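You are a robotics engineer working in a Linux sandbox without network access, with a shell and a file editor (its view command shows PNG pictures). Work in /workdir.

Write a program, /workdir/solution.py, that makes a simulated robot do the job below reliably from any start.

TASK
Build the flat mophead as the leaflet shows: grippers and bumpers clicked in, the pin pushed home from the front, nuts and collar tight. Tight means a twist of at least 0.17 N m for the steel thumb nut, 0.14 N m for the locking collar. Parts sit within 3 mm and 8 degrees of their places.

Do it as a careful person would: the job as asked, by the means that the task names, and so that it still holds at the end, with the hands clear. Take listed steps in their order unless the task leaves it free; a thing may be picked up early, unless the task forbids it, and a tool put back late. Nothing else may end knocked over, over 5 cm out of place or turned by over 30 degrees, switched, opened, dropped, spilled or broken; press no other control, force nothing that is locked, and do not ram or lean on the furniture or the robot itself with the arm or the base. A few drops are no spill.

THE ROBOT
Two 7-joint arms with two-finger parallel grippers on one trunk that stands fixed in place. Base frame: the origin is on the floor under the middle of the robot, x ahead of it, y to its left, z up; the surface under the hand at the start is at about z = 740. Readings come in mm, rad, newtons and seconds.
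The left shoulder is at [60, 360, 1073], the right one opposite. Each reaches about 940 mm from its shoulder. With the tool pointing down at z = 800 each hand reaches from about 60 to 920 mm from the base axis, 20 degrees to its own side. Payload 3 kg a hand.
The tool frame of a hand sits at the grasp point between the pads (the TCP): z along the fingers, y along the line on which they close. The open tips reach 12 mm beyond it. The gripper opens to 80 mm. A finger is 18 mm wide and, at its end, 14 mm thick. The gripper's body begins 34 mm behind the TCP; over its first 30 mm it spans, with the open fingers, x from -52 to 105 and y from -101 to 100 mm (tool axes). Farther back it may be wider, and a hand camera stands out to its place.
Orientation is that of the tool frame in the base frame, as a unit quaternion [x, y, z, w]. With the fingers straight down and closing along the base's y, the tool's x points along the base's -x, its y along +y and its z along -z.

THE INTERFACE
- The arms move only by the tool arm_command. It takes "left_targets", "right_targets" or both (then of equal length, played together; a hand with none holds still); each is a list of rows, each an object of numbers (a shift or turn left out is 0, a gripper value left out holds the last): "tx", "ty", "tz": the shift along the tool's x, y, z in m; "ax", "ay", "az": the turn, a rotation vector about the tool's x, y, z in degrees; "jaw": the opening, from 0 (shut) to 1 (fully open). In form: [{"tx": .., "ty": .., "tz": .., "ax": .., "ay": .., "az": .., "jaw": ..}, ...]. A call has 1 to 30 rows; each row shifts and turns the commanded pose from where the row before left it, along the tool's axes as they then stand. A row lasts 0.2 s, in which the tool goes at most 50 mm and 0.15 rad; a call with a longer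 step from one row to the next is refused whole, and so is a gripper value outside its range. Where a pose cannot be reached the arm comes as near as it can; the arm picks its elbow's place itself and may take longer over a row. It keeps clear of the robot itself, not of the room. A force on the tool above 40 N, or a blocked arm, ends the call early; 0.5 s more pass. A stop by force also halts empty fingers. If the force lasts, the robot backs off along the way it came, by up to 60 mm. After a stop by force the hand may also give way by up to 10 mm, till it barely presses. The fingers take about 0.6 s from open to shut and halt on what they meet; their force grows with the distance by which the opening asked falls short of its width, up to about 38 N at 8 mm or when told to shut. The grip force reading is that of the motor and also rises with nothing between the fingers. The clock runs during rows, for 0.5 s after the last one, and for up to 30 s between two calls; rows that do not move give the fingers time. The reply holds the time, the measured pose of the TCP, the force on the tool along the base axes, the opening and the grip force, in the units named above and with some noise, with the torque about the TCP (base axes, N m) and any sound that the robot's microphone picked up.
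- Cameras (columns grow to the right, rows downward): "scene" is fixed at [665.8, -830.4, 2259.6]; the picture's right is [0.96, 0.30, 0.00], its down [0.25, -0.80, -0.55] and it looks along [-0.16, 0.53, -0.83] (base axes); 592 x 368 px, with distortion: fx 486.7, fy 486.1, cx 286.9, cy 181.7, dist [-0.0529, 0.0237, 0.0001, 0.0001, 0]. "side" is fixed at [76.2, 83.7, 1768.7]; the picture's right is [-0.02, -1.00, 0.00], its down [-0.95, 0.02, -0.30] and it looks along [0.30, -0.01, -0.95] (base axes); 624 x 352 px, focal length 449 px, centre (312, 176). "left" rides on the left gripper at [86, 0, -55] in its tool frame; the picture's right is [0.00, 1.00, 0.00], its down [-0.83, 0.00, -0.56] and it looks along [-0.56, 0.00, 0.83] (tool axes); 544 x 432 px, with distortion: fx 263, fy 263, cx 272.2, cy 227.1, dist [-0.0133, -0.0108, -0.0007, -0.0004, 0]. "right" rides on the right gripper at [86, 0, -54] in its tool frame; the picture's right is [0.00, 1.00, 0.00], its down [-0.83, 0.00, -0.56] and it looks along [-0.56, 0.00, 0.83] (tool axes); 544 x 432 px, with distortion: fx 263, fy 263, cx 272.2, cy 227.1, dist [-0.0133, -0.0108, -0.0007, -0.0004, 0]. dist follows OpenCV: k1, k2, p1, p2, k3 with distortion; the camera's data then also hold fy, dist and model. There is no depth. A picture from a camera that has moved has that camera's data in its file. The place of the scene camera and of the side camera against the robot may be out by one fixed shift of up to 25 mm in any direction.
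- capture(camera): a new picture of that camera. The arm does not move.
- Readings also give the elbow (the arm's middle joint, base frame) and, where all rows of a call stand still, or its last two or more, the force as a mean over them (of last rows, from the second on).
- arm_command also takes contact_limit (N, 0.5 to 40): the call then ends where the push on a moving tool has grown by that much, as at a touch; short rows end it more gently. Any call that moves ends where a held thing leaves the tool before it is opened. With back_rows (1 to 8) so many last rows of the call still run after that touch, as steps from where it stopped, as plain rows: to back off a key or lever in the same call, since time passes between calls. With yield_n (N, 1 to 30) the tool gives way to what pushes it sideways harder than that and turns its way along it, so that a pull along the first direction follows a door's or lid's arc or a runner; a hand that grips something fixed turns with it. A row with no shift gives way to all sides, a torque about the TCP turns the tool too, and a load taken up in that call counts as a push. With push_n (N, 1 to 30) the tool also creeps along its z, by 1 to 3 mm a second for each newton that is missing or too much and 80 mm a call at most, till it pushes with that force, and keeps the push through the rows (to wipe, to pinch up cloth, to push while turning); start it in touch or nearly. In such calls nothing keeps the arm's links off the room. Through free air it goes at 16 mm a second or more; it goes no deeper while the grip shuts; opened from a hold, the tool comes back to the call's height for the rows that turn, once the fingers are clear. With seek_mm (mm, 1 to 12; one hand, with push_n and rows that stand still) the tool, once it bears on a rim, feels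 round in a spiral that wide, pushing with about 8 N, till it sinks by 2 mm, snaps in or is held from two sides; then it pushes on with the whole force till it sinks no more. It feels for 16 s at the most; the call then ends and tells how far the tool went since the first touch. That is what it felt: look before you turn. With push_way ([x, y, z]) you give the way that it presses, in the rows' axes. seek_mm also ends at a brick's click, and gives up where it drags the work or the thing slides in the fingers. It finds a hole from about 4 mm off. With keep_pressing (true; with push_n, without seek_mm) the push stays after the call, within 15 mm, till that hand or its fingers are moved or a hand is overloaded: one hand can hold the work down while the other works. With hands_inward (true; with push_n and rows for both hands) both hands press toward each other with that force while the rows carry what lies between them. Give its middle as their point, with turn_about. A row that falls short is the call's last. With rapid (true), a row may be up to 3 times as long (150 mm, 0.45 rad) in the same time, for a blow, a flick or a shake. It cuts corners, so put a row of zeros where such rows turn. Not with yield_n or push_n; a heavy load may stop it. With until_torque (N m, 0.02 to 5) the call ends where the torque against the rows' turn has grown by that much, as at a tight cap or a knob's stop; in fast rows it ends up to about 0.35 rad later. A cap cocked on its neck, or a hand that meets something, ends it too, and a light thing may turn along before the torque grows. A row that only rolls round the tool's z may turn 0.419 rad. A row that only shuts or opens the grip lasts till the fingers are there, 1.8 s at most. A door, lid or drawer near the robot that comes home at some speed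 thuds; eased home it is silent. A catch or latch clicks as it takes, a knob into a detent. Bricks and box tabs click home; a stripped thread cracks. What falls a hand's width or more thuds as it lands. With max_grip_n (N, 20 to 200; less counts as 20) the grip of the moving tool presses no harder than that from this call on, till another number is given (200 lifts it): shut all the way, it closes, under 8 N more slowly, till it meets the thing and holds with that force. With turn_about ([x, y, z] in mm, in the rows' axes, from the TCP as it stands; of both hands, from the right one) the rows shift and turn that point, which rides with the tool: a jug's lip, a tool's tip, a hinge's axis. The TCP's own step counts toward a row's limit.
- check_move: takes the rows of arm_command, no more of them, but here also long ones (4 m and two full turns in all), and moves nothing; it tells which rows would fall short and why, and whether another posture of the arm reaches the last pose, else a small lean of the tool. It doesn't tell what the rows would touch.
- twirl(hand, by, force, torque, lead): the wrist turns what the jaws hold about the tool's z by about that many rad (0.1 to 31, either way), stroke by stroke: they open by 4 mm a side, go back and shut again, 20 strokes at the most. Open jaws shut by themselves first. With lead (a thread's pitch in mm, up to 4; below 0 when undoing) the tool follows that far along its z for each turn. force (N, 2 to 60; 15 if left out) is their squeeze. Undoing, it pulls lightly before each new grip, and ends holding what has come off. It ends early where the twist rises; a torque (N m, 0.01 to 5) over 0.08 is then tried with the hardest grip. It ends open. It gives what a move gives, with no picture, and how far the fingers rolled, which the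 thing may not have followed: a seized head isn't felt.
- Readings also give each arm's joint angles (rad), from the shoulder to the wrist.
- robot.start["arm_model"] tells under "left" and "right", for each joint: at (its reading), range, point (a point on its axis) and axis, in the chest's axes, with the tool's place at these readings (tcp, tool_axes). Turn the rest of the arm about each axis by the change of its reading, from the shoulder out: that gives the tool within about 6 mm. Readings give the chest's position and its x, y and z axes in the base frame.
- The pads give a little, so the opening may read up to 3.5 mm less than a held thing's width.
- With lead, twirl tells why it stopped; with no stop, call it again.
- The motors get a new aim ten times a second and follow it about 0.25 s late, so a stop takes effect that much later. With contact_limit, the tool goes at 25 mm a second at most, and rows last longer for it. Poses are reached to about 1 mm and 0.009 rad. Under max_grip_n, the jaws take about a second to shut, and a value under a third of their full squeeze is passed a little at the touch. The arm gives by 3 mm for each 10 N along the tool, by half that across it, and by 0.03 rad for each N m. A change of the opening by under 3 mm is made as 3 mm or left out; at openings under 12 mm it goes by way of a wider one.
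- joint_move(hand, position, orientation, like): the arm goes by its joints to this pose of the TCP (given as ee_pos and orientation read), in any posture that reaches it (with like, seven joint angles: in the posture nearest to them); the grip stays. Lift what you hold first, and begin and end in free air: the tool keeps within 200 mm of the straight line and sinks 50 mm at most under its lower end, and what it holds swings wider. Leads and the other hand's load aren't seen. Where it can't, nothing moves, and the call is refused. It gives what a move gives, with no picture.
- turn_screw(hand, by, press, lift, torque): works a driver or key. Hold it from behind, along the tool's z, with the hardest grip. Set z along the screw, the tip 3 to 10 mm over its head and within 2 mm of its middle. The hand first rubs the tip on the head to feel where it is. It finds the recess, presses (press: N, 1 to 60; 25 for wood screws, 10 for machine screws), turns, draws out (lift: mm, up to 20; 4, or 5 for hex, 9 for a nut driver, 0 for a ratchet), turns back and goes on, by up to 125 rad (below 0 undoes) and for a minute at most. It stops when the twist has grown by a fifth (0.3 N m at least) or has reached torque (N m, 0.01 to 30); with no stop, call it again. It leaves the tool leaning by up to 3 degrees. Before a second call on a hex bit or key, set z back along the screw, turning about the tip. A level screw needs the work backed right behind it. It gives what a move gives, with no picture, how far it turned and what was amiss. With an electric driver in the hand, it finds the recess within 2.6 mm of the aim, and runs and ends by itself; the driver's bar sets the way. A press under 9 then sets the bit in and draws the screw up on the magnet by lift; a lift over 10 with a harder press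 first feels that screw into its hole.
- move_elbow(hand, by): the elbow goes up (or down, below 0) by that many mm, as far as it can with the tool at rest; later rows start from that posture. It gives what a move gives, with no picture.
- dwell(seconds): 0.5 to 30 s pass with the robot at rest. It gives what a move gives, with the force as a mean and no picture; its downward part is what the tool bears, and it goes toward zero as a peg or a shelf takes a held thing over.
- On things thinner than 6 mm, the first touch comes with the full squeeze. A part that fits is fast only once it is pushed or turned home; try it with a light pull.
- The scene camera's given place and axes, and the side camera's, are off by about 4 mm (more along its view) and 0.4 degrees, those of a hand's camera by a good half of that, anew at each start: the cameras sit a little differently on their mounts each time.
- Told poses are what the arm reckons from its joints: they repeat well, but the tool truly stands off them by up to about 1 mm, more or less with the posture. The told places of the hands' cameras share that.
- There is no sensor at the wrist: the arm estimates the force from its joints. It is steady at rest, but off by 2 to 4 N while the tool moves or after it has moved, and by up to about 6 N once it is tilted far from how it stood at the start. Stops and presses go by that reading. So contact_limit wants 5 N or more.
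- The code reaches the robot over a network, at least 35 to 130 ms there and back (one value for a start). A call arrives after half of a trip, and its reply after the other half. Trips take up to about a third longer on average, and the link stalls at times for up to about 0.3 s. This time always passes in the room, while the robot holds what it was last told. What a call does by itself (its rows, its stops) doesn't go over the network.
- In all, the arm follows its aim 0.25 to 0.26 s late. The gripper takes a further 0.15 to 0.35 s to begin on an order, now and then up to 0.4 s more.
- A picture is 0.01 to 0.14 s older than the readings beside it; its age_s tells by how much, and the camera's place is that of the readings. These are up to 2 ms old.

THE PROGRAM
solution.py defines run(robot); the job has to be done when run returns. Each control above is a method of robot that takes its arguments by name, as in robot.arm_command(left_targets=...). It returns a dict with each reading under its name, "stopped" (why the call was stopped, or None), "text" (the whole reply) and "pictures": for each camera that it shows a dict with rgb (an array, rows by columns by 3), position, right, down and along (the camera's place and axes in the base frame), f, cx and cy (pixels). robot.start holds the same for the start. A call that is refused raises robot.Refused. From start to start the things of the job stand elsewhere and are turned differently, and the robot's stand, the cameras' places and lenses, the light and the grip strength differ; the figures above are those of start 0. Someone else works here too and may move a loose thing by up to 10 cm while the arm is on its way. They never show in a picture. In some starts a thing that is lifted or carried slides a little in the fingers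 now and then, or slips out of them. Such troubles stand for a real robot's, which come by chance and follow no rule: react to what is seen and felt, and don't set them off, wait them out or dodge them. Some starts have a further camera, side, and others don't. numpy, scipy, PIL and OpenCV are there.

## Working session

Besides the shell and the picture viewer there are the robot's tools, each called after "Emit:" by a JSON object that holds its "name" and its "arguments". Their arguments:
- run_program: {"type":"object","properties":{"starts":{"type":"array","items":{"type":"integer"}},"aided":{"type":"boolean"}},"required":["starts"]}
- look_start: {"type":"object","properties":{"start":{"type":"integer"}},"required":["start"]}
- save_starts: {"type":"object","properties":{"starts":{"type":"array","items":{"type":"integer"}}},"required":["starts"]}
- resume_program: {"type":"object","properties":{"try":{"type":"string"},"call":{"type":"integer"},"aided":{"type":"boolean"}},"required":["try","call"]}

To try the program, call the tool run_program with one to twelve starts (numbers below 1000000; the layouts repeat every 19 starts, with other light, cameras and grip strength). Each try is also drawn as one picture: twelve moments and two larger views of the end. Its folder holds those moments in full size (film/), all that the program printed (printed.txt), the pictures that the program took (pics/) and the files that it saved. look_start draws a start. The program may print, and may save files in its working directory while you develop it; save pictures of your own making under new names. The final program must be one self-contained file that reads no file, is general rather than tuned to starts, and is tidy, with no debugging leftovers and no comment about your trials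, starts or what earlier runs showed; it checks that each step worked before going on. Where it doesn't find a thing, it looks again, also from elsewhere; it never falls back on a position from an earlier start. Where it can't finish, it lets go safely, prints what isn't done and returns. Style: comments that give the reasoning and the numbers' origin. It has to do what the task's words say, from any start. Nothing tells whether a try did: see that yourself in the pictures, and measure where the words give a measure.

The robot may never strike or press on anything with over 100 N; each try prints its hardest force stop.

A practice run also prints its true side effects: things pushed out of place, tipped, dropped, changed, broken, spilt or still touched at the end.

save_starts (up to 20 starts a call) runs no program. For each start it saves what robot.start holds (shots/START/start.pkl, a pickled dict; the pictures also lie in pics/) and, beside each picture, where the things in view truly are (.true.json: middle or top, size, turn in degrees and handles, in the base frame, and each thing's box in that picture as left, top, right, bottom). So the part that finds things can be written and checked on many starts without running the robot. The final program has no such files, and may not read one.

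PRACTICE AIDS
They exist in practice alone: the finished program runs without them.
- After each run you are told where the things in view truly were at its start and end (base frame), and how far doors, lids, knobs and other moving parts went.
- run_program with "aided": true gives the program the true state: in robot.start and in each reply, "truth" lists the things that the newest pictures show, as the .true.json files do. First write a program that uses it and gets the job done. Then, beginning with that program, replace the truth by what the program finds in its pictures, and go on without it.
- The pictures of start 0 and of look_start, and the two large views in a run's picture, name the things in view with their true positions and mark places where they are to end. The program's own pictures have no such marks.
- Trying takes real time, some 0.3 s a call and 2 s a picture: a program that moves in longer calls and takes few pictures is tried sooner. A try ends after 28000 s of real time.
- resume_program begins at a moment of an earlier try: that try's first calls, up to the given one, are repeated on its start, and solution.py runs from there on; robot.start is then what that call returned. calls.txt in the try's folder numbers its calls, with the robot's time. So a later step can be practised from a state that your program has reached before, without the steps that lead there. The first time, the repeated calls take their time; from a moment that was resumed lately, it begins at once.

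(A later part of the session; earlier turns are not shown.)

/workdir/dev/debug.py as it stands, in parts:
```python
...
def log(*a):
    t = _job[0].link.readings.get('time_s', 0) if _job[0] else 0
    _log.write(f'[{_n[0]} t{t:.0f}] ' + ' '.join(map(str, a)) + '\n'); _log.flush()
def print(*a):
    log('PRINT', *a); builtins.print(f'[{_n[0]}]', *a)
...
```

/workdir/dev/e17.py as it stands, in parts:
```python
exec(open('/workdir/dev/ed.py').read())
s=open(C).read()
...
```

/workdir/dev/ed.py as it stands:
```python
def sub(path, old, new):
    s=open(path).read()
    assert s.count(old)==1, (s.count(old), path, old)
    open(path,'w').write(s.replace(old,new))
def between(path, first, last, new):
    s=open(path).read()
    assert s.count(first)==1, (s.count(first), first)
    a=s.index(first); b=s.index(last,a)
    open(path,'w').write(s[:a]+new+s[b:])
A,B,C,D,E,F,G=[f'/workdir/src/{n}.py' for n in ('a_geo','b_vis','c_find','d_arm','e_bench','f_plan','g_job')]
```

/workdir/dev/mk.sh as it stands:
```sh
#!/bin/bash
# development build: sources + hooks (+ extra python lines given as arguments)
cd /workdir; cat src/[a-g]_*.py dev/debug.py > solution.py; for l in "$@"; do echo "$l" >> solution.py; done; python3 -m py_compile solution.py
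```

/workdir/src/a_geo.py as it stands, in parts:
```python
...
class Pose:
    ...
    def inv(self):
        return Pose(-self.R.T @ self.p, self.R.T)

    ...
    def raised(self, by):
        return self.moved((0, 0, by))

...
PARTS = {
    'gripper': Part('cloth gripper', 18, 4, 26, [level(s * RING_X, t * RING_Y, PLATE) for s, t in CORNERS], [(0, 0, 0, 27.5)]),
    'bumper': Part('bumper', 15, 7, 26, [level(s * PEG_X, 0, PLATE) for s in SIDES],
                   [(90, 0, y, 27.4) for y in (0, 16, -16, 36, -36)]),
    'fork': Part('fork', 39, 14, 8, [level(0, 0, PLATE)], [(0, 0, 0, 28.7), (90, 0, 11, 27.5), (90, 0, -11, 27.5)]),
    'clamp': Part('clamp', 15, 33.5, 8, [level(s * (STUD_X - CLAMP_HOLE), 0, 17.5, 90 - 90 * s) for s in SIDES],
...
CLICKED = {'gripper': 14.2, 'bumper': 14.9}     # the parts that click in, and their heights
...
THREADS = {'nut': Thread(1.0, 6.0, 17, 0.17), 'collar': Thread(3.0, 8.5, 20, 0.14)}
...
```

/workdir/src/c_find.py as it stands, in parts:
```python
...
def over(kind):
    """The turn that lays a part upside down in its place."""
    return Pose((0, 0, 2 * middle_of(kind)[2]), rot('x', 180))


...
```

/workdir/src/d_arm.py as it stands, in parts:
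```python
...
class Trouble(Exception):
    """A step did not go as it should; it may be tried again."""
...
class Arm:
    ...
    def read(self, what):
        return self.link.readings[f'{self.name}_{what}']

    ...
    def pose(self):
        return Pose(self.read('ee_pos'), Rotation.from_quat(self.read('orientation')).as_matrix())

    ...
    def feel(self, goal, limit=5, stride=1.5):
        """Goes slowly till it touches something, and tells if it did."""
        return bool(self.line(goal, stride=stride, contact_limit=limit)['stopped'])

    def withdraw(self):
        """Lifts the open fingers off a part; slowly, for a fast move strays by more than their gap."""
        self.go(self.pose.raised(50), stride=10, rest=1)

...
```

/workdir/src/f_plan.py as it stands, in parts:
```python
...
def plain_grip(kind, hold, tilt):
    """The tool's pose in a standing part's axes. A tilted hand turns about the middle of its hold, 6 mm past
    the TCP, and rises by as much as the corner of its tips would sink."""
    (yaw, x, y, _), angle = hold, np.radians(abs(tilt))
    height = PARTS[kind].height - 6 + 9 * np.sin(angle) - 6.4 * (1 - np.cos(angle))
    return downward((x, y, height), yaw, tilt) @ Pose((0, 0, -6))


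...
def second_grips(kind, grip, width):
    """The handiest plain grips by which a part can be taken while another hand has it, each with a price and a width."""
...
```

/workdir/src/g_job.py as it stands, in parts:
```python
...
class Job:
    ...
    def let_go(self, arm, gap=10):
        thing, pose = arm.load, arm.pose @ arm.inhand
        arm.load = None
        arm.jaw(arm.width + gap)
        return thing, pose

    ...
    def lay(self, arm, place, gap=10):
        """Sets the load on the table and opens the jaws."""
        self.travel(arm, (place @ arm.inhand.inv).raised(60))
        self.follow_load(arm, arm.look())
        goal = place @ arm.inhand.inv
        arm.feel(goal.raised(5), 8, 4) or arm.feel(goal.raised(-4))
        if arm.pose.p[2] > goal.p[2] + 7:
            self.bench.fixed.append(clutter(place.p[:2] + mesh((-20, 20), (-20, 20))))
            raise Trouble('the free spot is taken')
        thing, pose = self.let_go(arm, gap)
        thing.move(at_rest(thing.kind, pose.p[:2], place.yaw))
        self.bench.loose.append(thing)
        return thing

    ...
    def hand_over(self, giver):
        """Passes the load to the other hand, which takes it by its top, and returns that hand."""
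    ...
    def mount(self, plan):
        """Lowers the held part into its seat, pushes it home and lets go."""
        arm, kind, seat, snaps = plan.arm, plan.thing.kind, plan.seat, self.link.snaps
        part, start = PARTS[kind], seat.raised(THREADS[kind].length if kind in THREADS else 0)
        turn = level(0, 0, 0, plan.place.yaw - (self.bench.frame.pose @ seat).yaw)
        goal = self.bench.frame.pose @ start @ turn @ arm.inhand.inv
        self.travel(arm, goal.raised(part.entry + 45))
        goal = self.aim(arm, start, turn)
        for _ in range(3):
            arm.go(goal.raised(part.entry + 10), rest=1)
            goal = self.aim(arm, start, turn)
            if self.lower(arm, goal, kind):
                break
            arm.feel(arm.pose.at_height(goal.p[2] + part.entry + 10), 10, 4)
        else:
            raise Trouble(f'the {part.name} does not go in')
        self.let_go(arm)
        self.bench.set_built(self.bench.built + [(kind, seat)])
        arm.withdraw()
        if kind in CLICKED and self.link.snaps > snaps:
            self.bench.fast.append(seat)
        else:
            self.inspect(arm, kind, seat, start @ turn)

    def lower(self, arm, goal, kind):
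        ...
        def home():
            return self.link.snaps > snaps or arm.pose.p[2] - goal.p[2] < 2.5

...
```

```bash
cd /workdir && cat src/f_plan.py
```

```text
# ---------------------------------------------------------------------------------------------
# Planning: which hand takes a part, how, and by which way it gets there
# ---------------------------------------------------------------------------------------------

# start: the part's pose, as the grip counts it. grip: the tool in the part's axes. width: the part's between
# the jaws, or 0 if it is dragged. seat: on the frame, or None if the part is only laid elsewhere. place: where it
# goes, or None if it has tumbled and is to be stood up. flipped: if it is taken with the forearm rolled over.
Plan = namedtuple('Plan', 'cost thing arm start grip width seat place flipped', defaults=[False])
PIN_TILT = -40      # with the camera up, hand and camera clear the socket while the pin goes in
PIN_STANDOFF = 90   # so far in front of its seat, the pin's tip is well clear of the socket
PIN_REST = Pose((0, 0, 7.0), rot('y', 6))
PIN_HOLD = PIN_REST.inv @ downward((-16.5, 0, 16), 180, PIN_TILT)    # the tips stay behind the head's underside
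MEETING = (520, 0, TABLE + 240)     # where a part changes hands: there they clear the socket, however they are rolled
BACK = Pose((0, 0, -100))           # from where each hand comes to it


def plain_grip(kind, hold, tilt):
    """The tool's pose in a standing part's axes. A tilted hand turns about the middle of its hold, 6 mm past
    the TCP, and rises by as much as the corner of its tips would sink."""
    (yaw, x, y, _), angle = hold, np.radians(abs(tilt))
    height = PARTS[kind].height - 6 + 9 * np.sin(angle) - 6.4 * (1 - np.cos(angle))
    return downward((x, y, height), yaw, tilt) @ Pose((0, 0, -6))


def grip_of(thing, hold, tilt):
    """The pin is taken by the middle of its head, however it dips."""
    grip = plain_grip(thing.kind, hold, tilt)
    return thing.pose.inv @ level(*thing.pose((-8, 0, 0)), thing.pose.yaw) @ grip if thing.kind == 'pin' else grip


@functools.cache
def any_grips(kind):
    """The grips from all sides for which a part's own shape leaves room: each with a price for holding it
    by an edge or an end, the tool's pose in the part's axes, and the width."""
    cloud, grips = np.vstack([solid.outline(np.ones(3), 3)[0] for solid in SHAPES[kind]]), []
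    for (pinch, width), angle, flip, back in itertools.product(PINCHES[kind], range(0, 360, 10), (0, 180), (2, 6, 10)):
        grip = pinch @ Pose(R=rot('y', angle) @ rot('z', flip)) @ Pose((0, 0, -back))
        if min(box.distance(grip.inv(cloud)).min() for box in hand(width + 4)) > 0.5:
            grips.append((back + norm(pinch.p - PINCHES[kind][0][0].p) / 4, grip, width))
    return grips


def stands_up(grip, width, room):
    """If a hand with this grip can stand its part on the table: from above, with room under the hand's body."""
    return grip.R[2, 2] < -0.57 and lowest(grip, BODY) > room and lowest(grip, fingers(width)) > room - 9


@functools.cache
def hand_solid(width):
    """A hand with the room that its fingers need to open, and points on its edges."""
    boxes = BODY + fingers(width) + fingers(width + 12)
    return boxes, np.vstack([box.outline(None, 5 + norm(box.hi - box.lo) / 20)[0] for box in boxes])


def hands_gap(between, widths):
    """How far two hands stay apart, the second at this pose in the axes of the first; 0 if it is under 2.5 mm."""
    (boxes, points), (other_boxes, other_points) = map(hand_solid, widths)
    gap = np.inf
    for solids, cloud in ((boxes, between(other_points)), (other_boxes, between.inv(points))):
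        for box in solids:
            gap = min(gap, box.distance(cloud).min())
            if gap < 2.5:
                return 0.0
    return gap


@functools.cache
def second_grips(kind, grip, width):
    """The handiest plain grips by which a part can be taken while another hand has it, each with a price and a width."""
    options = []
    for tilt, hold, turn in itertools.product((0, -12, 12, -22, 22, -35), PARTS[kind].holds, copies(kind, Pose())):
        second = turn @ plain_grip(kind, hold, tilt)
        if len(options) < 12 and grip.R[:, 2] @ second.R[:, 2] < 0.2:
            gap = hands_gap(grip.inv @ second, (round(width), hold[3]))
            options += [(abs(tilt) / 2 + max(9 - gap, 0) ** 2 / 2, second, hold[3])] if gap else []
    return sorted(options, key=lambda option: option[0])[:4]


def at_rest(kind, spot, yaw):
    return level(*spot, TABLE, yaw) @ (PIN_REST if kind == 'pin' else Pose())


def copies(kind, pose):
    """The poses in which a part looks just the same."""
    step = 15 if kind in ROUND else 360 if kind in ('clamp', 'pin') else 180
    return [pose @ level(0, 0, 0, yaw) for yaw in range(0, 360, step)]


def cheapest(options):
    best = min(options, key=lambda option: option[0], default=(np.inf,))
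    return best if np.isfinite(best[0]) else None


class Planner:
    def __init__(self, bench, arms):
        self.bench, self.arms = bench, arms

    def cost(self, arm, tool, width, skip=(), lifts=(0, 50, 115), flipped=False):
        """How awkward it is to come down to this pose of the tool: inf if it can't be done."""
        boxes = hand(width)
        if arm.side * tool.p[1] < -210 or lowest(tool, BODY) < TABLE + 8:
            return np.inf
        rooms = np.minimum.reduce([self.bench.rooms(tool.raised(lift), boxes, skip) for lift in (0, 25, 50)])
        if rooms.min() < -2:
            return np.inf
        # Tight places count most, and a reach across to the other side a little.
        return (self.strain(arm, [tool.raised(lift) for lift in lifts[::-1]], flipped)
                + (np.maximum(12 - rooms, 0) ** 2).sum() / 8 + max(-arm.side * tool.p[1], 0) / 50)

    def strain(self, arm, tools, flipped=False):
        """How awkward it is for the arm to take the tool straight through these poses."""
        joints, leeway = None, np.inf
        for tool in tools:
            joints = arm.solve(tool, joints, flipped)
            if joints is None or self.bench.arm_room(arm, joints) < 5:
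                return np.inf
            leeway = min(leeway, arm.leeway(joints))
        # Joints near their ends count, a twisted wrist, and an elbow that swings out, as it does when the wrist is straight.
        return 40 * max(0.3 - leeway, 0) + abs(joints[6] - arm.limits[6].mean()) / 2 + 15 * abs(joints[2])

    def pickings(self, thing, arms, holds, tilts):
        """The ways to take a part, the plainest first: each with its price, the hand, the grip and the width."""
        ways = [(abs(tilt) + 0.5 * norm(hold[1:3]) + 4 * (hold[3] != holds[0][3]), arm, grip_of(thing, hold, tilt), hold[3])
                for tilt in tilts for hold in holds for arm in arms]
        return sorted(ways, key=lambda way: way[0])

    def transfer(self, thing, goals, holds, tilts=(0, -12, 12, -22, 22), arms=None):
        """The best way for one hand to take a part to one of the goals, each a seat (or None) and a pose."""
        # The pin's rest is made for the fingers to pass beside the pin.
        skip = [thing] + self.bench.clutter_at(thing.pose.p) * (thing.kind == 'pin')
        best = None
        for price, arm, grip, width in self.pickings(thing, arms or self.arms, holds, tilts):
            if best and best.cost < price + 3:
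                break
            pick = cheapest((self.cost(arm, pose @ grip, width + 12, skip), pose) for pose in copies(thing.kind, thing.pose))
            put = pick and cheapest((self.cost(arm, pose @ grip, width + 10, [thing], (0, 60, 90)), seat, pose)
                                    for seat, goal in goals for pose in copies(thing.kind, goal))
            if put and not (best and best.cost < price + pick[0] + put[0]):
                best = Plan(price + pick[0] + put[0], thing, arm, pick[1], grip, width, *put[1:])
        return best

    def mounting(self, thing):
        if thing.kind == 'pin':
            return self.pinning(thing)
        # A part is pushed home, so it is held near its middle.
        return self.transfer(thing, [(seat, self.bench.frame.pose @ seat) for seat in self.bench.open_seats(thing.kind)],
                             [hold for hold in PARTS[thing.kind].holds if norm(hold[1:3]) < 20])

    def pinning(self, thing):
        """The pin lies too low to be taken at the slant at which it goes in, unless there is room
        round it. So it is first laid at a free spot; this plans for that, by a hand that can go on."""
        def regrip(arm, place, laying=None):
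            hold = place @ PIN_HOLD
            laying = laying or downward(hold.p, hold.yaw)
            return (self.cost(arm, hold, 24, [thing]) + self.strain(arm, [laying.raised(60), laying, hold])
                    + norm(place.p - thing.pose.p) / 100)

        spots = self.bench.free_spots(thing.pose.p, 48, [thing])[:180:3]
        places = [at_rest('pin', spot, yaw) for spot in spots for yaw in (180, 135, 225)]
        plans = []
        for arm in self.arms:
            home, ahead = (self.bench.frame.pose @ PIN_SEAT @ Pose((-gap, 0, 0)) @ PIN_HOLD for gap in (0, PIN_STANDOFF))
            cost = self.cost(arm, ahead, 14, [thing], (0, 50), True)
            if np.isfinite(cost) and arm.solve(home, flipped=True) is not None:
                for place in sorted(places, key=functools.partial(regrip, arm))[:5]:
                    plan = self.transfer(thing, [(None, place)], PARTS['pin'].holds[:1], (0, -12, 12, -22, -35), [arm])
                    if plan:
                        plans.append(plan._replace(cost=plan.cost + cost + regrip(arm, place, place @ plan.grip), seat=PIN_SEAT))
        return cheapest(plans)

    def handy_places(self, thing, arms, away=None):
        """Free places where a part is easy to take again, the nearest first, and far from the point away."""
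        kind = thing.kind
        yaws = (180,) if kind == 'pin' else (0, 90, 180, 270) if kind == 'clamp' else (0,) if kind in ROUND else (0, 90)
        spots = [spot for spot in self.bench.free_spots(thing.pose.p, 62, [thing]) if away is None or norm(spot - away[:2]) > 160]
        for spot, yaw in itertools.product(spots[:240:3], yaws):
            place = at_rest(kind, spot, yaw)
            grip = grip_of(Thing(kind, place), PARTS[kind].holds[0], 0)
            if any(self.cost(arm, pose @ grip, 45, [thing]) < 4 for pose in copies(kind, place)[::3] for arm in arms):
                yield place

    def relay(self, thing, away=None):
        goals = [(None, place) for place in itertools.islice(self.handy_places(thing, self.arms, away), 8)]
        return self.transfer(thing, goals, PARTS[thing.kind].holds, (0, -12, 12, -22, 22, -35))

    def righting(self, thing):
        """A way to take a part that has tumbled, such that the same hand can stand it up, or else the other one."""
        ways, best = [], None
        for (price, grip, width), pose in itertools.product(any_grips(thing.kind), copies(thing.kind, thing.pose)):
            # The hand comes from within 50 degrees of plumb, and its jaws close all but level.
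            _, roll, pitch = np.abs(np.degrees(np.arcsin(np.clip(pose.R[2] @ grip.R, -1, 1))))
            if pitch > 40 and roll < 22 and lowest(pose @ grip, fingers(width + 12)) > TABLE + 3.5 and pose.R[2] @ grip.R[:, 2] < 0:
                direct = stands_up(grip, width, 10)
                ways.append((price + (90 - pitch) / 4 + roll / 2 + 40 * (not direct), pose, grip, width, direct))
        # Clutter close by may be no more than the part's shadow; at a price, the hand may feel if that is so.
        shade = self.bench.clutter_at(thing.middle)
        skips = [([thing], 0)] + [([thing] + shade, 60)] * bool(shade)
        for price, pose, grip, width, direct in sorted(ways, key=lambda way: way[0]):
            if best and best.cost < price + 12:
                break
            for (skip, risk), arm, flipped in itertools.product(skips, self.arms, (False, True)):
                bound = best.cost if best else np.inf
                if price + risk + 15 * flipped < bound and (direct or second_grips(thing.kind, grip, width)):
                    cost = price + risk + 15 * flipped + self.cost(arm, pose @ grip, width + 12, skip, flipped=flipped)
                    if cost < bound - 3 and not direct:
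                        cost += (self.meeting(arm, thing.kind, grip, width) or [np.inf])[0] / 2
                    if cost < bound - 3:
                        best = Plan(cost, thing, arm, pose, grip, width, None, None, flipped)
        return best

    def dragging(self):
        """A way to draw a part that has tumbled from where no fingers get round it, by 25 mm toward the most room."""
        plans = []
        for thing in (thing for thing in self.bench.loose if thing.tipped):
            others = np.vstack([other.cloud for other in self.bench.things if other is not thing])
            others = others[np.linalg.norm(others - thing.middle, axis=1) < 150]
            outline = Box(*zip(*np.percentile(thing.pose.inv(thing.cloud), (0, 100), axis=0)))
            top = thing.cloud[np.linalg.norm((thing.cloud - thing.middle)[:, :2], axis=1) < 16, 2].max()
            for yaw in range(0, 360, 30):
                shift = rot('z', yaw) @ (0, 25, 0)
                room = sum(outline.distance(thing.pose.inv(others - share * shift)).min(initial=30) for share in (0.3, 1))
                # The tips' long side lies along the way, so that a part that rolls stays under them.
                for arm, turn in itertools.product(self.arms, (0, 180)):
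                    tool = downward((*thing.middle[:2], top + TIPS), yaw + turn)
                    cost = max(self.cost(arm, pose, 12, [thing]) for pose in (tool, tool.moved(shift))) / 5 - room
                    plans.append(Plan(cost, thing, arm, thing.pose, thing.pose.inv @ tool, 0, None, thing.pose.moved(shift)))
        return cheapest(plans)

    def meeting(self, giver, kind, grip, width):
        """How the other hand takes over a held part: the cost, the giver's pose, the new grip and its width."""
        taker, options = self.arms[giver is self.arms[0]], []
        for price, second, second_width in second_grips(kind, grip, width):
            # The hands face each other across the robot's middle, at the roll that suits both arms.
            facing = grip.inv @ second
            turn = Rotation.align_vectors([(0, -giver.side, 0)], [(0, 0, 1) - facing.R[:, 2]])[0].as_matrix()
            for offer in (Pose(MEETING, rot('y', roll) @ turn) for roll in range(0, 360, 20)):
                strain = sum(self.strain(arm, [tool @ BACK, tool]) for arm, tool in ((giver, offer), (taker, offer @ facing)))
                options.append((price + strain, offer, second, second_width))
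        return cheapest(options)

    def next_move(self, kind, moved):
        """The handiest part of a kind and its seat, or else a move that brings that nearer.
        What was moved before is not moved again."""
        things = sorted((thing for thing in self.bench.loose if thing.kind == kind), key=lambda thing: thing.tipped)
        # A part that has tumbled may lie on the frame, or on the one that is wanted, so it comes first.
        plan = next(filter(None, (self.righting(thing) for thing in self.bench.loose if thing.tipped)), None)
        if plan or not things:
            return plan
        plan = cheapest(filter(None, (self.mounting(thing) for thing in things if not thing.tipped)))
        if plan and plan.cost < 50:
            return plan
        thing = plan.thing if plan else things[0]
        relay = None if thing in moved or thing.tipped else self.relay(thing)
        if plan or relay:
            return relay if not plan or relay and relay.cost + 25 < plan.cost else plan
        others = [other for other in self.bench.loose if other is not thing and other not in moved and not other.tipped]
        others = [other for other in others if norm(other.pose.p - thing.pose.p) < (130 if other.kind == 'socket' else 90)]
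        return next(filter(None, (self.relay(other, thing.pose.p) for other in others)), None)

    def freeing_pin(self):
        """A move for the pin, if it lies where the built-up frame will bar the hand from it."""
        pins = [thing for thing in self.bench.loose if thing.kind == 'pin']
        later = copy.copy(self.bench)
        later.loose = pins
        later.set_built([(kind, seat) for kind in list(PARTS)[:-2] for seat in PARTS[kind].seats])
        later.frame.pad = 15    # the frame is loose, and the work on it may shift it by a centimetre
        return None if not pins or Planner(later, self.arms).relay(pins[0]) else self.relay(pins[0])

    def putting_down(self, arm):
        """A free place for what a hand holds: upright if the grip allows it, and else as it lay."""
        thing, rest = arm.load, at_rest(arm.load.kind, (0, 0), 0)
        if thing.tipped and not stands_up(arm.inhand.inv, arm.width, 5):
            rest = Pose((0, 0, TABLE + thing.pose.p[2] - thing.cloud[:, 2].min()), thing.pose.R)
        handy = [place.p[:2] for place in itertools.islice(self.handy_places(thing, [arm], self.bench.frame.pose.p), 8)]
        for spot in handy + self.bench.free_spots(arm.pose.p, 50)[::3]:
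            places = (level(*spot, 0, yaw) @ rest for yaw in range(0, 360, 30))
            best = cheapest((self.cost(arm, place.raised(6) @ arm.inhand.inv, arm.width + 10), place) for place in places)
            if best:
                return best[1]
        raise Trouble(f'there is no free place for the {PARTS[thing.kind].name}')

    def pressing(self, kind, seat):
        """The hand, and its pose with the low edge of the shut tips on a part that clicks in."""
        place, best = self.bench.frame.pose @ seat, None
        for tilt in (0, -12, 12, -22, 22):
            tips = (downward(place((0, 0, CLICKED[kind])), place.yaw + yaw, tilt) for yaw in range(0, 360, 15))
            tools = [tip @ Pose((-9 * np.sign(tilt), 0, -TIPS)) for tip in tips]
            options = [(self.cost(arm, tool, 0, [self.bench.frame], (0, 50)) + abs(tilt), arm, tool)
                       for arm in self.arms for tool in tools]
            best = cheapest(options + [best] * bool(best))
            if best and best[0] < abs(tilt) + 12:
                break
        return best

    def screwing(self, kind, tcp):
        """The hand, the yaw at which its strokes begin, and their length."""
        yaws, width, options = np.arange(-180, 180, 20), PARTS[kind].holds[0][3] + 12, []
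        for arm in self.arms:
            # The part in the jaws is the frame's own, so the frame is left out.
            costs = np.array([self.cost(arm, downward(tcp, yaw), width, [self.bench.frame], (0, 50)) for yaw in yaws])
            for first, steps in itertools.product(range(len(yaws)), (8, 6, 4, 2)):
                options.append((costs[first - np.arange(steps + 1)].max() + 3 * (8 - steps), arm, yaws[first], 20 * steps))
        return cheapest(options)

    def clear_way(self, arm, first, last):
        """If hand, load and wrist stay clear while the joints go evenly from one posture to the other."""
        boxes = hand(arm.width)
        if arm.load:
            points = (arm.inhand @ arm.load.pose.inv)(arm.load.cloud)
            boxes.append(Box(*zip(points.min(0), points.max(0))))
        # The socket topples at a touch, and the joints don't keep in step exactly, so it gets a wide berth.
        tall = np.vstack([np.empty((0, 3))] + [thing.cloud[thing.cloud[:, 2] > TABLE + 60]
                                               for thing in self.bench.things if thing.kind != 'leaflet'])
        corners, rooms = np.vstack([box.corners for box in boxes]), []
        for share in np.linspace(0, 1, int(np.abs(last - first).max() / 0.04) + 3):
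            joints = first + share * (last - first)
            tool = arm.forward(joints)[0]
            if any((box.distance(tool.inv(tall)) < 40).any() for box in boxes):
                return False
            rooms.append(min(self.bench.rooms(tool, boxes).min(), self.bench.arm_room(arm, joints) + 10,
                             tool(corners)[:, 2].min() - TABLE - 10))
        # The ends may lie nearer to a wall or to the leaflet than the way between them should.
        return min(rooms) > max(8, min(20, rooms[0] - 3, rooms[-1] - 3))

    def routes(self, arm, goal, flipped=False):
        """The clear ways, the lowest first: the pose to rise to, and the pose and posture to go to,
        over the goal. What slips from a low hand does not fall far."""
        rises = sorted({max(arm.pose.p[2], TABLE + height) for height in (0, 65, 95, 130, 170, 230, 290)})
        falls = sorted({max(goal.p[2], TABLE + height) for height in (0, 95, 130, 170, 230, 290)})
        firsts = {z: arm.solve(arm.pose.at_height(z), arm.joints) if z > arm.pose.p[2] else arm.joints for z in rises}
        lasts = {z: arm.solve(goal.at_height(z), flipped=flipped) for z in falls}
        start = arm.pose
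        for rise, fall in sorted(itertools.product(rises, falls), key=lambda pair: 2 * pair[0] + pair[1]):
            if firsts[rise] is not None and lasts[fall] is not None and self.clear_way(arm, firsts[rise], lasts[fall]):
                yield start.at_height(rise), goal.at_height(fall), lasts[fall]
```

```bash
cd /workdir && cat > /tmp/q.py <<'E'
import glob,re,numpy as np
out={'nut':[], 'collar':[]}
for f in sorted(glob.glob('/workdir/runs/0[45]*_start*/log.txt')):
    kind=None; prev=None
    for l in open(f):
        m=re.search(r'PLAN (\w+)',l)
        if m: kind=m.group(1)
        if 'lower<mount' in l and kind in out:
            z=float(re.search(r'\(([-\d.]+), ([-\d.]+), ([-\d.]+);',l).group(3))
            if "'contact_limit': 5" in l and prev is not None:
                out[kind].append((z, z-prev, 'stopped' in l, f[14:27]))
            prev=z
for k,v in out.items():
    print(k,len(v),'no touch:',[(round(a,1),round(b,1),d) for a,b,c,d in v if not c])
    print(np.percentile([a for a,b,c,d in v if c],[0,2,10,50,90,100]))
E
python3 /tmp/q.py; sed -n 245,354p src/a_geo.py
```

```text
nut 109 no touch: []
[794.8   795.116 795.5   803.5   806.92  809.7  ]
collar 50 no touch: [(869.2, -15.8, '051_start171/')]
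[872.6   872.984 873.58  874.3   876.62  883.   ]
# ---------------------------------------------------------------------------------------------

TABLE = 740.0               # as the task gives it; every descent is guarded by force
SIDES = (1, -1)
ROUND = ('gripper', 'nut', 'collar')
CORNERS = tuple(itertools.product(SIDES, SIDES))
PLATE = 10.0                # the frame's thickness
BLOCK_TOP = 24.0            # the top of the blocks that carry the studs
STUD_X, STUD_TOP = 64.0, 51.0
RING_X, RING_Y, RING_TOP = 124.0, 24.0, 14.0
PEG_X, PEG_Y, PEG_TOP = 176.0, 26.0, 17.0
CLAMP_HOLE = 12.5           # from the clamp's middle
CHEEK, FORK_TOP, FORK_FLOOR, FORK_HOLE = 14.4, 44.8, 18.5, 34.0
PIN_HEAD, PIN_SHAFT = 17.3, 32.2    # the pin's origin is on its axis, under the head; x to the tip

SHAPES = {
    'frame': [Box((-190, 190), (-45, 45), (0, PLATE), drawn=False)]
    + [Box((s * 42.15, s * 77.85), (-9.85, 9.85), (PLATE, BLOCK_TOP - 0.1), 'black') for s in SIDES]
    + [Round('z', (s * STUD_X, 0), 3, (BLOCK_TOP - 0.1, STUD_TOP), drawn=False) for s in SIDES]
    + [Round('z', (s * RING_X, t * RING_Y), 14.4, (PLATE, RING_TOP), 'black', bore=10.65) for s, t in CORNERS]
    + [Box((s * 22.6, s * 37.85), (t * 5.6, t * 9.9), (PLATE, BLOCK_TOP - 0.1), 'black') for s, t in CORNERS]
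    + [Round('z', (s * PEG_X, t * PEG_Y), 4, (PLATE, PEG_TOP), drawn=False) for s, t in CORNERS],
    'gripper': [Round('z', (0, 0), 14.3, (5.5, 14.2), 'blue'), Round('z', (0, 0), 10, (0, 5.5), 'blue', drawn=False)],
    'bumper': [Box((-13.85, 13.85), (-46.8, 46.8), (0.4, 14.9), 'yellow')],
    'fork': [Box((-21.65, 21.65), (-14.2, 14.2), (0.3, 17), 'green'), Round('x', (0, 8.9), 4.8, (-37.1, 37.1), 'green')]
    + [Box((-13.8, 13.8), (s * 7.5, s * CHEEK), (17, FORK_TOP - 0.2), 'green') for s in SIDES]
    + [Hole('y', (0, FORK_HOLE), 4.5, (s * 7.5, s * CHEEK)) for s in SIDES],
    'clamp': [Box((-26.3, 26.3), (-14.35, 14.35), (0, 16.8)), Hole('z', (CLAMP_HOLE, 0), 3.75, (6, 16.8))],
    'nut': [Round('z', (0, 0), 12, (4, 13.9)), Round('z', (0, 0), 7.2, (0, 4)), Hole('z', (0, 0), 3.25, (0, 13.9))],
    'socket': [Box((-11.8, 11.8), (-6.85, 6.85), (0, 33.3), 'black'), Hole('y', (0, 15.4), 4.35, (-6.85, 6.85)),
               Round('z', (0, 0), 15.7, (33.3, 77.8), 'black'), Round('z', (0, 0), 13.9, (77.8, 95), 'black')],
    'pin': [Round('x', (0, 0), 7.2, (-PIN_HEAD, 0), 'red'), Round('x', (0, 0), 3.95, (0, PIN_SHAFT - 0.5))],
    'collar': [Round('z', (0, 0), 19.65, (0.2, 21.7), 'red', bore=15.2)],
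    # An A3 board that leans back by 27 degrees on a prop; its origin is under the middle of its foot.
    'leaflet': [Placed(Box((-210, 210), (0, 4), (0, 297)), Pose(R=rot('x', -27)), False),
                Box((-210, 210), (10, 193), (0, 5), drawn=False)],
}

# By its outline, each of these parts looks much the same when turned over about a certain height.
# What tells it then is the end of the stem, the peg holes, the channel or the hub.
UNDERSIDES = {'gripper': (9.85, [Hole('z', (0, 0), 10.2, (0, 7))]),
              'bumper': (7.65, [Hole('z', (0, s * PEG_Y), 4, (0.4, 7)) for s in SIDES]),
              'clamp': (8.4, [Groove((-26, 26), (s * 10.5, s * 10.5), (0, 0)) for s in SIDES]),
              'nut': (8.95, [Round('z', (0, 0), 7.2, (0, 4))])}


@functools.cache
def middle_of(kind):
    points = skin(SHAPES[kind], Pose(), 5)[0]
    return (points.min(0) + points.max(0)) / 2


# height: of the TCP over the part's base (the pin's axis); it keeps the tips 2 to 3 mm off what lies below.
# entry: how deep the part goes in. push: in N; a click takes up to 22. seats: its places in the frame's axes.
# holds: the hand's yaw and place on the part, and the width that the jaws then read; the best comes first.
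# The order of the parts is the leaflet's.
Part = namedtuple('Part', 'name height entry push seats holds')
PARTS = {
    'gripper': Part('cloth gripper', 18, 4, 26, [level(s * RING_X, t * RING_Y, PLATE) for s, t in CORNERS], [(0, 0, 0, 27.5)]),
    'bumper': Part('bumper', 15, 7, 26, [level(s * PEG_X, 0, PLATE) for s in SIDES],
                   [(90, 0, y, 27.4) for y in (0, 16, -16, 36, -36)]),
    'fork': Part('fork', 39, 14, 8, [level(0, 0, PLATE)], [(0, 0, 0, 28.7), (90, 0, 11, 27.5), (90, 0, -11, 27.5)]),
    'clamp': Part('clamp', 15, 33.5, 8, [level(s * (STUD_X - CLAMP_HOLE), 0, 17.5, 90 - 90 * s) for s in SIDES],
                  [(yaw, x, 0, 28.5) for x in (0, 14, -14) for yaw in (0, 180)] + [(yaw, 0, 0, 52.4) for yaw in (90, 270)]),
    'nut': Part('thumb nut', 15.5, 10.5, 8, [level(s * STUD_X, 0, 34.5) for s in SIDES], [(0, 0, 0, 23.8)]),
    'socket': Part('socket', 72, 26.5, 8, [level(0, 0, PLATE + FORK_FLOOR)], [(yaw, 0, 0, 31.7) for yaw in range(0, 180, 30)]),
    'pin': Part('pin', 6.7, PIN_SHAFT, 13, [level(0, -CHEEK, PLATE + FORK_HOLE, 90)], [(180, 0, 0, 13.5), (0, 0, 0, 13.5)]),
    'collar': Part('collar', 19, 9.5, 8, [level(0, 0, 106)], [(0, 0, 0, 38.9)]),
}
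FORK_SEAT, SOCKET_SEAT, PIN_SEAT = (PARTS[kind].seats[0] for kind in ('fork', 'socket', 'pin'))
# Where a part can be pinched however it lies: a pose whose y is the line on which the jaws close, and their width.
FLAT = rot('x', 90)
PINCHES = {'gripper': [(level(0, 0, 9), 27.5), (Pose((0, 0, 7), FLAT), 13.5)],
           'nut': [(level(0, 0, 9), 23.8), (Pose((0, 0, 7), FLAT), 13.4)],
           'collar': [(level(0, 0, 11), 38.9)],
           'bumper': [pinch for y in (0, 20, 38) for pinch in ((level(0, y, 7.6, 90), 27.4), (Pose((0, y, 7.6), FLAT), 14))],
           'clamp': [pinch for x in (0, 16, -16) for pinch in ((level(x, 0, 8.4), 28.5), (Pose((x, 0, 8.4), FLAT), 16.3))]
           + [(level(0, 0, 8.4, 90), 52.4)],
           'fork': [(level(0, 0, 33), 28.7), (level(0, 0, 9), 28.4), (level(0, 11, 33, 90), 29)],
           'socket': [(level(0, 0, z, yaw), 31.7) for z in (58, 42, 72) for yaw in range(0, 180, 15)]
           + [(level(0, 0, 20), 13.2), (level(0, 0, 20, 90), 23.2)]}
CLICKED = {'gripper': 14.2, 'bumper': 14.9}     # the parts that click in, and their heights

# length: how far the part is screwed down. height: of the TCP over its final base, such that the pads
# have it all the way. tight: the task's least twist in N m.
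Thread = namedtuple('Thread', 'pitch length height tight')
THREADS = {'nut': Thread(1.0, 6.0, 17, 0.17), 'collar': Thread(3.0, 8.5, 20, 0.14)}


def fingers(width):
    """The fingers at an opening, in tool axes: the pad with its holder, and the stem above."""
    return [Box(x, (s * (width / 2 + lo), s * (width / 2 + hi)), z)
            for s in SIDES for x, lo, hi, z in (((-9, 9), 0, 14.5, (-6, 10.5)), ((-10.5, 10.5), 9, 21, (-18, -4)),
                                                ((-10.5, 10.5), 12, 27, (-40, -18)))]


def hand(width):
    """Fingers, body, the box at its back and the camera with its strut, as they show in the pictures."""
    return fingers(width) + [Box((-21, 21), (-101, 101), (-50, -34)), Box((-32, 32), (-103, 103), (-110, -44)),
                             Box((-52, -31), (-18, 18), (-82, -36)), Box((72, 106), (-46, 46), (-88, -44)),
                             Box((30, 75), (-20, 20), (-100, -66))]


def lowest(tool, boxes):
    return min(tool(box.corners)[:, 2].min() for box in boxes)


BODY = hand(0)[6:]
HAND_CORNERS = np.vstack([box.corners for box in hand(80)])
TIPS = 12.4     # how far the shut tips reach beyond the TCP
```

```bash
cd /workdir && export OMP_NUM_THREADS=1; cat > /tmp/e.py <<'E'
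exec(open('/workdir/dev/ed.py').read())
sub(G,"""            raise Trouble(f'the {part.name} does not go in')
        self.let_go(arm)
""","""            raise Trouble(f'the {part.name} does not go in')
        if kind in THREADS and arm.pose.p[2] < goal.p[2] - 3.5:
            # The collar looks the same either way up, but upside down it slides past the thread's start.
            arm.withdraw()
            arm.inhand = arm.inhand @ over(kind)
            self.hand_over(arm)
            raise Trouble(f'the {part.name} was upside down')
        self.let_go(arm)
""")
E
python3 /tmp/e.py; cat > /tmp/q.py <<'E'
exec(open('/workdir/dev/lib.py').read())
for kind in ('collar','nut'):
    g=plain_grip(kind,PARTS[kind].holds[0],0)
    inh=g.inv@over(kind)
    print(kind,[(round(p,1),s,w) for p,s,w in second_grips(kind,inh.inv,PARTS[kind].holds[0][3])])
E
python3 /tmp/q.py; grep -n "BUILT" dev/debug.py; grep -n "^78[89]\|^79[01]" runs/051_start171/calls.txt | cut -c1-150
python3 - <<'E'
import glob,re,numpy as np
# end height of 'lower' relative to first row (goal + entry + 3) for threads
res={'nut':[], 'collar':[]}; entry={'nut':10.5,'collar':9.5}
for f in sorted(glob.glob('/workdir/runs/0[45]*_start*/log.txt')):
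    kind=None; first=None; last=None
    for l in open(f):
        m=re.search(r'PLAN (\w+)',l)
        if m: kind=m.group(1)
        if kind in res and ('lower<mount' in l or 'let_go<mount' in l):
            z=float(re.search(r'\(([-\d.]+), ([-\d.]+), ([-\d.]+);',l).group(3))
            if 'let_go' in l:
                if first: res[kind].append(last-(first-entry[kind]-3))
                first=None
            else:
                if first is None: first=z
                last=z
for k,v in res.items(): print(k,len(v),np.sort(v)[:6].round(1),np.median(v).round(1))
E
```

```text
collar [(0.0, (-0.0, -0.0, 19.0; yaw 75.0, lean 0.0), 38.9), (0.0, (-0.0, -0.0, 19.0; yaw 90.0, lean 0.0), 38.9), (0.0, (0.0, -0.0, 19.0; yaw 105.0, lean 0.0), 38.9), (0.0, (0.0, 0.0, 19.0; yaw -105.0, lean 0.0), 38.9)]
nut [(np.float64(11.7), (-0.0, -0.0, 15.5; yaw 90.0, lean 0.0), 23.8), (np.float64(11.7), (0.0, 0.0, 15.5; yaw -90.0, lean 0.0), 23.8), (np.float64(16.2), (0.0, 1.2, 17.1; yaw 90.0, lean 12.0), 23.8), (np.float64(16.2), (-0.0, -1.2, 17.1; yaw 90.0, lean 12.0), 23.8)]
90:    self.bench.built = [(k, PARTS[k].seats[i]) for k, i in BUILT]
92:    self.pin_is_free = bool(BUILT)
106:KEEP_RGB, BUILT, TIGHT, RESUME_LIFT = True, [], ['gripper', 'bumper', 'nut'], True
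788:788 1525.9 s arm_command
789:789 1527.7 s arm_command
790:790 1528.7 s arm_command
791:791 1531.1 s joint_move
nut 109 [-2.3 -2.1 -1.9 -1.8 -1.8 -1.8] -0.6
collar 50 [-3.3 -0.9 -0.5 -0.5 -0.2 -0.2] 0.6
```

```bash
cd /workdir && export OMP_NUM_THREADS=1; cat > /tmp/e.py <<'E'
exec(open('/workdir/dev/ed.py').read())
sub(G,"""        if kind in THREADS and arm.pose.p[2] < goal.p[2] - 3.5:
            # The collar looks the same either way up, but upside down it slides past the thread's start.
            arm.withdraw()
            arm.inhand = arm.inhand @ over(kind)
            self.hand_over(arm)
            raise Trouble(f'the {part.name} was upside down')
""","")
sub(G,"""        arm.feel(goal.raised(-4))
        if kind in CLICKED or not home():
""","""        if not arm.feel(goal.raised(-4)) and kind == 'collar':
            # It looks the same either way up, but upside down it slides past the start of the thread.
            arm.withdraw()
            arm.inhand = arm.inhand @ over(kind)
            self.hand_over(arm)
            raise Trouble('the collar was upside down')
        if kind in CLICKED or not home():
""")
E
python3 /tmp/e.py; sed -n 84,110p dev/debug.py; dev/mk.sh "BUILT=[(k,i) for k in ('gripper','bumper','fork','clamp','nut','socket','pin') for i in range(len(PARTS[k].seats))]" "TIGHT=['gripper','bumper','nut','pin']"
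```

```text
        if k == 0: log('STEP', item[0])
        yield item
Job.to_do = _listed
_init = Job.__init__
def _inited(self, robot):
    _job[0] = self; _init(self, robot)
    self.bench.built = [(k, PARTS[k].seats[i]) for k, i in BUILT]
    self.bench.fast = [s for k, s in self.bench.built if k in TIGHT]
    self.pin_is_free = bool(BUILT)
    if robot.start['time_s'] > 1 and RESUME_LIFT:
        for arm in self.arms:
            if arm.pose.p[2] < 900: arm.line(arm.pose.at_height(940))
Job.__init__ = _inited
_run = run
def run(robot):
    t0 = time.process_time()
    try:
        _run(robot)
    except Exception:
        print(traceback.format_exc()[-900:])
    pickle.dump(_fits, open('fits.pkl', 'wb'))
    print('cpu', round(time.process_time() - t0), 'pics', _pics[0])
KEEP_RGB, BUILT, TIGHT, RESUME_LIFT = True, [], ['gripper', 'bumper', 'nut'], True
```

Emit:
{"name": "resume_program", "arguments": {"try": "051_start171", "call": 790, "aided": true}}

```text
start 171: the program ran to its end; ended at 1867 s after 169 calls; force stops 0; side effects: none; picture: runs/052_start171/film.png
truly, at the start (base frame, mm): bare mop frame middle [452.0, 61.0, 766.0], turned -91.0 degrees; saddle clamp middle [314.0, 389.0, 748.0], turned 39.0 degrees; saddle clamp middle [305.0, 249.0, 748.0], turned 17.0 degrees; swivel fork middle [318.0, 138.0, 762.0], turned -41.0 degrees; pole socket middle [361.0, -133.0, 788.0], turned 131.0 degrees; pivot pin middle [331.0, -73.0, 747.0], turned 109.0 degrees; cloth gripper middle [394.0, 444.0, 747.0], turned 74.0 degrees; cloth gripper middle [376.0, 315.0, 747.0], turned 101.0 degrees; cloth gripper middle [312.0, 329.0, 747.0], turned -178.0 degrees; cloth gripper middle [458.0, 347.0, 747.0], turned 117.0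 degrees; end bumper middle [553.0, 333.0, 748.0], turned 123.0 degrees; steel thumb nut middle [402.0, -190.0, 747.0], turned 62.0 degrees; end bumper middle [586.0, -251.0, 748.0], turned -95.0 degrees; steel thumb nut middle [468.0, -308.0, 747.0], turned -82.0 degrees; locking collar middle [545.0, -37.0, 751.0], turned 72.0 degrees; pin rest middle [342.0, 60.0, 747.0], turned -90.0 degrees
truly, at the end (base frame, mm): bare mop frame middle [450.0, 53.0, 766.0], turned -90.0 degrees; saddle clamp middle [450.0, 105.0, 766.0], turned 90.0 degrees; saddle clamp middle [451.0, 1.0, 766.0], turned -90.0 degrees; swivel fork middle [450.0, 53.0, 772.0], turned -90.0 degrees; pole socket middle [450.0, 53.0, 816.0], turned 90.0 degrees; pivot pin middle [443.0, 53.0, 784.0], turned -92.0 degrees; cloth gripper middle [426.0, 177.0, 758.0], turned 59.0 degrees; cloth gripper middle [426.0, -71.0, 758.0], turned 26.0 degrees; cloth gripper middle [474.0, -71.0, 758.0], turned -177.0 degrees; cloth gripper middle [474.0, 177.0, 758.0], turned 163.0 degrees; end bumper middle [450.0, 229.0, 758.0], turned 90.0 degrees; steel thumb nut middle [450.0, 117.0, 781.0], turned -31.0 degrees; end bumper middle [450.0, -123.0, 758.0], turned 91.0 degrees; steel thumb nut middle [450.0, -11.0, 781.0], turned -54.0 degrees; locking collar middle [450.0, 53.0, 857.0], turned -73.0 degrees; socket stand middle [470.0, -230.0, 751.0], turned -90.0 degrees
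[67] Trouble in fitting the collar: the collar was upside down.
[169] The mophead is built.
[169] cpu 23 pics 45
```

```bash
cd /workdir && cp -r src keep/src_052 && dev/mk.sh
```

```text
(no output)
```

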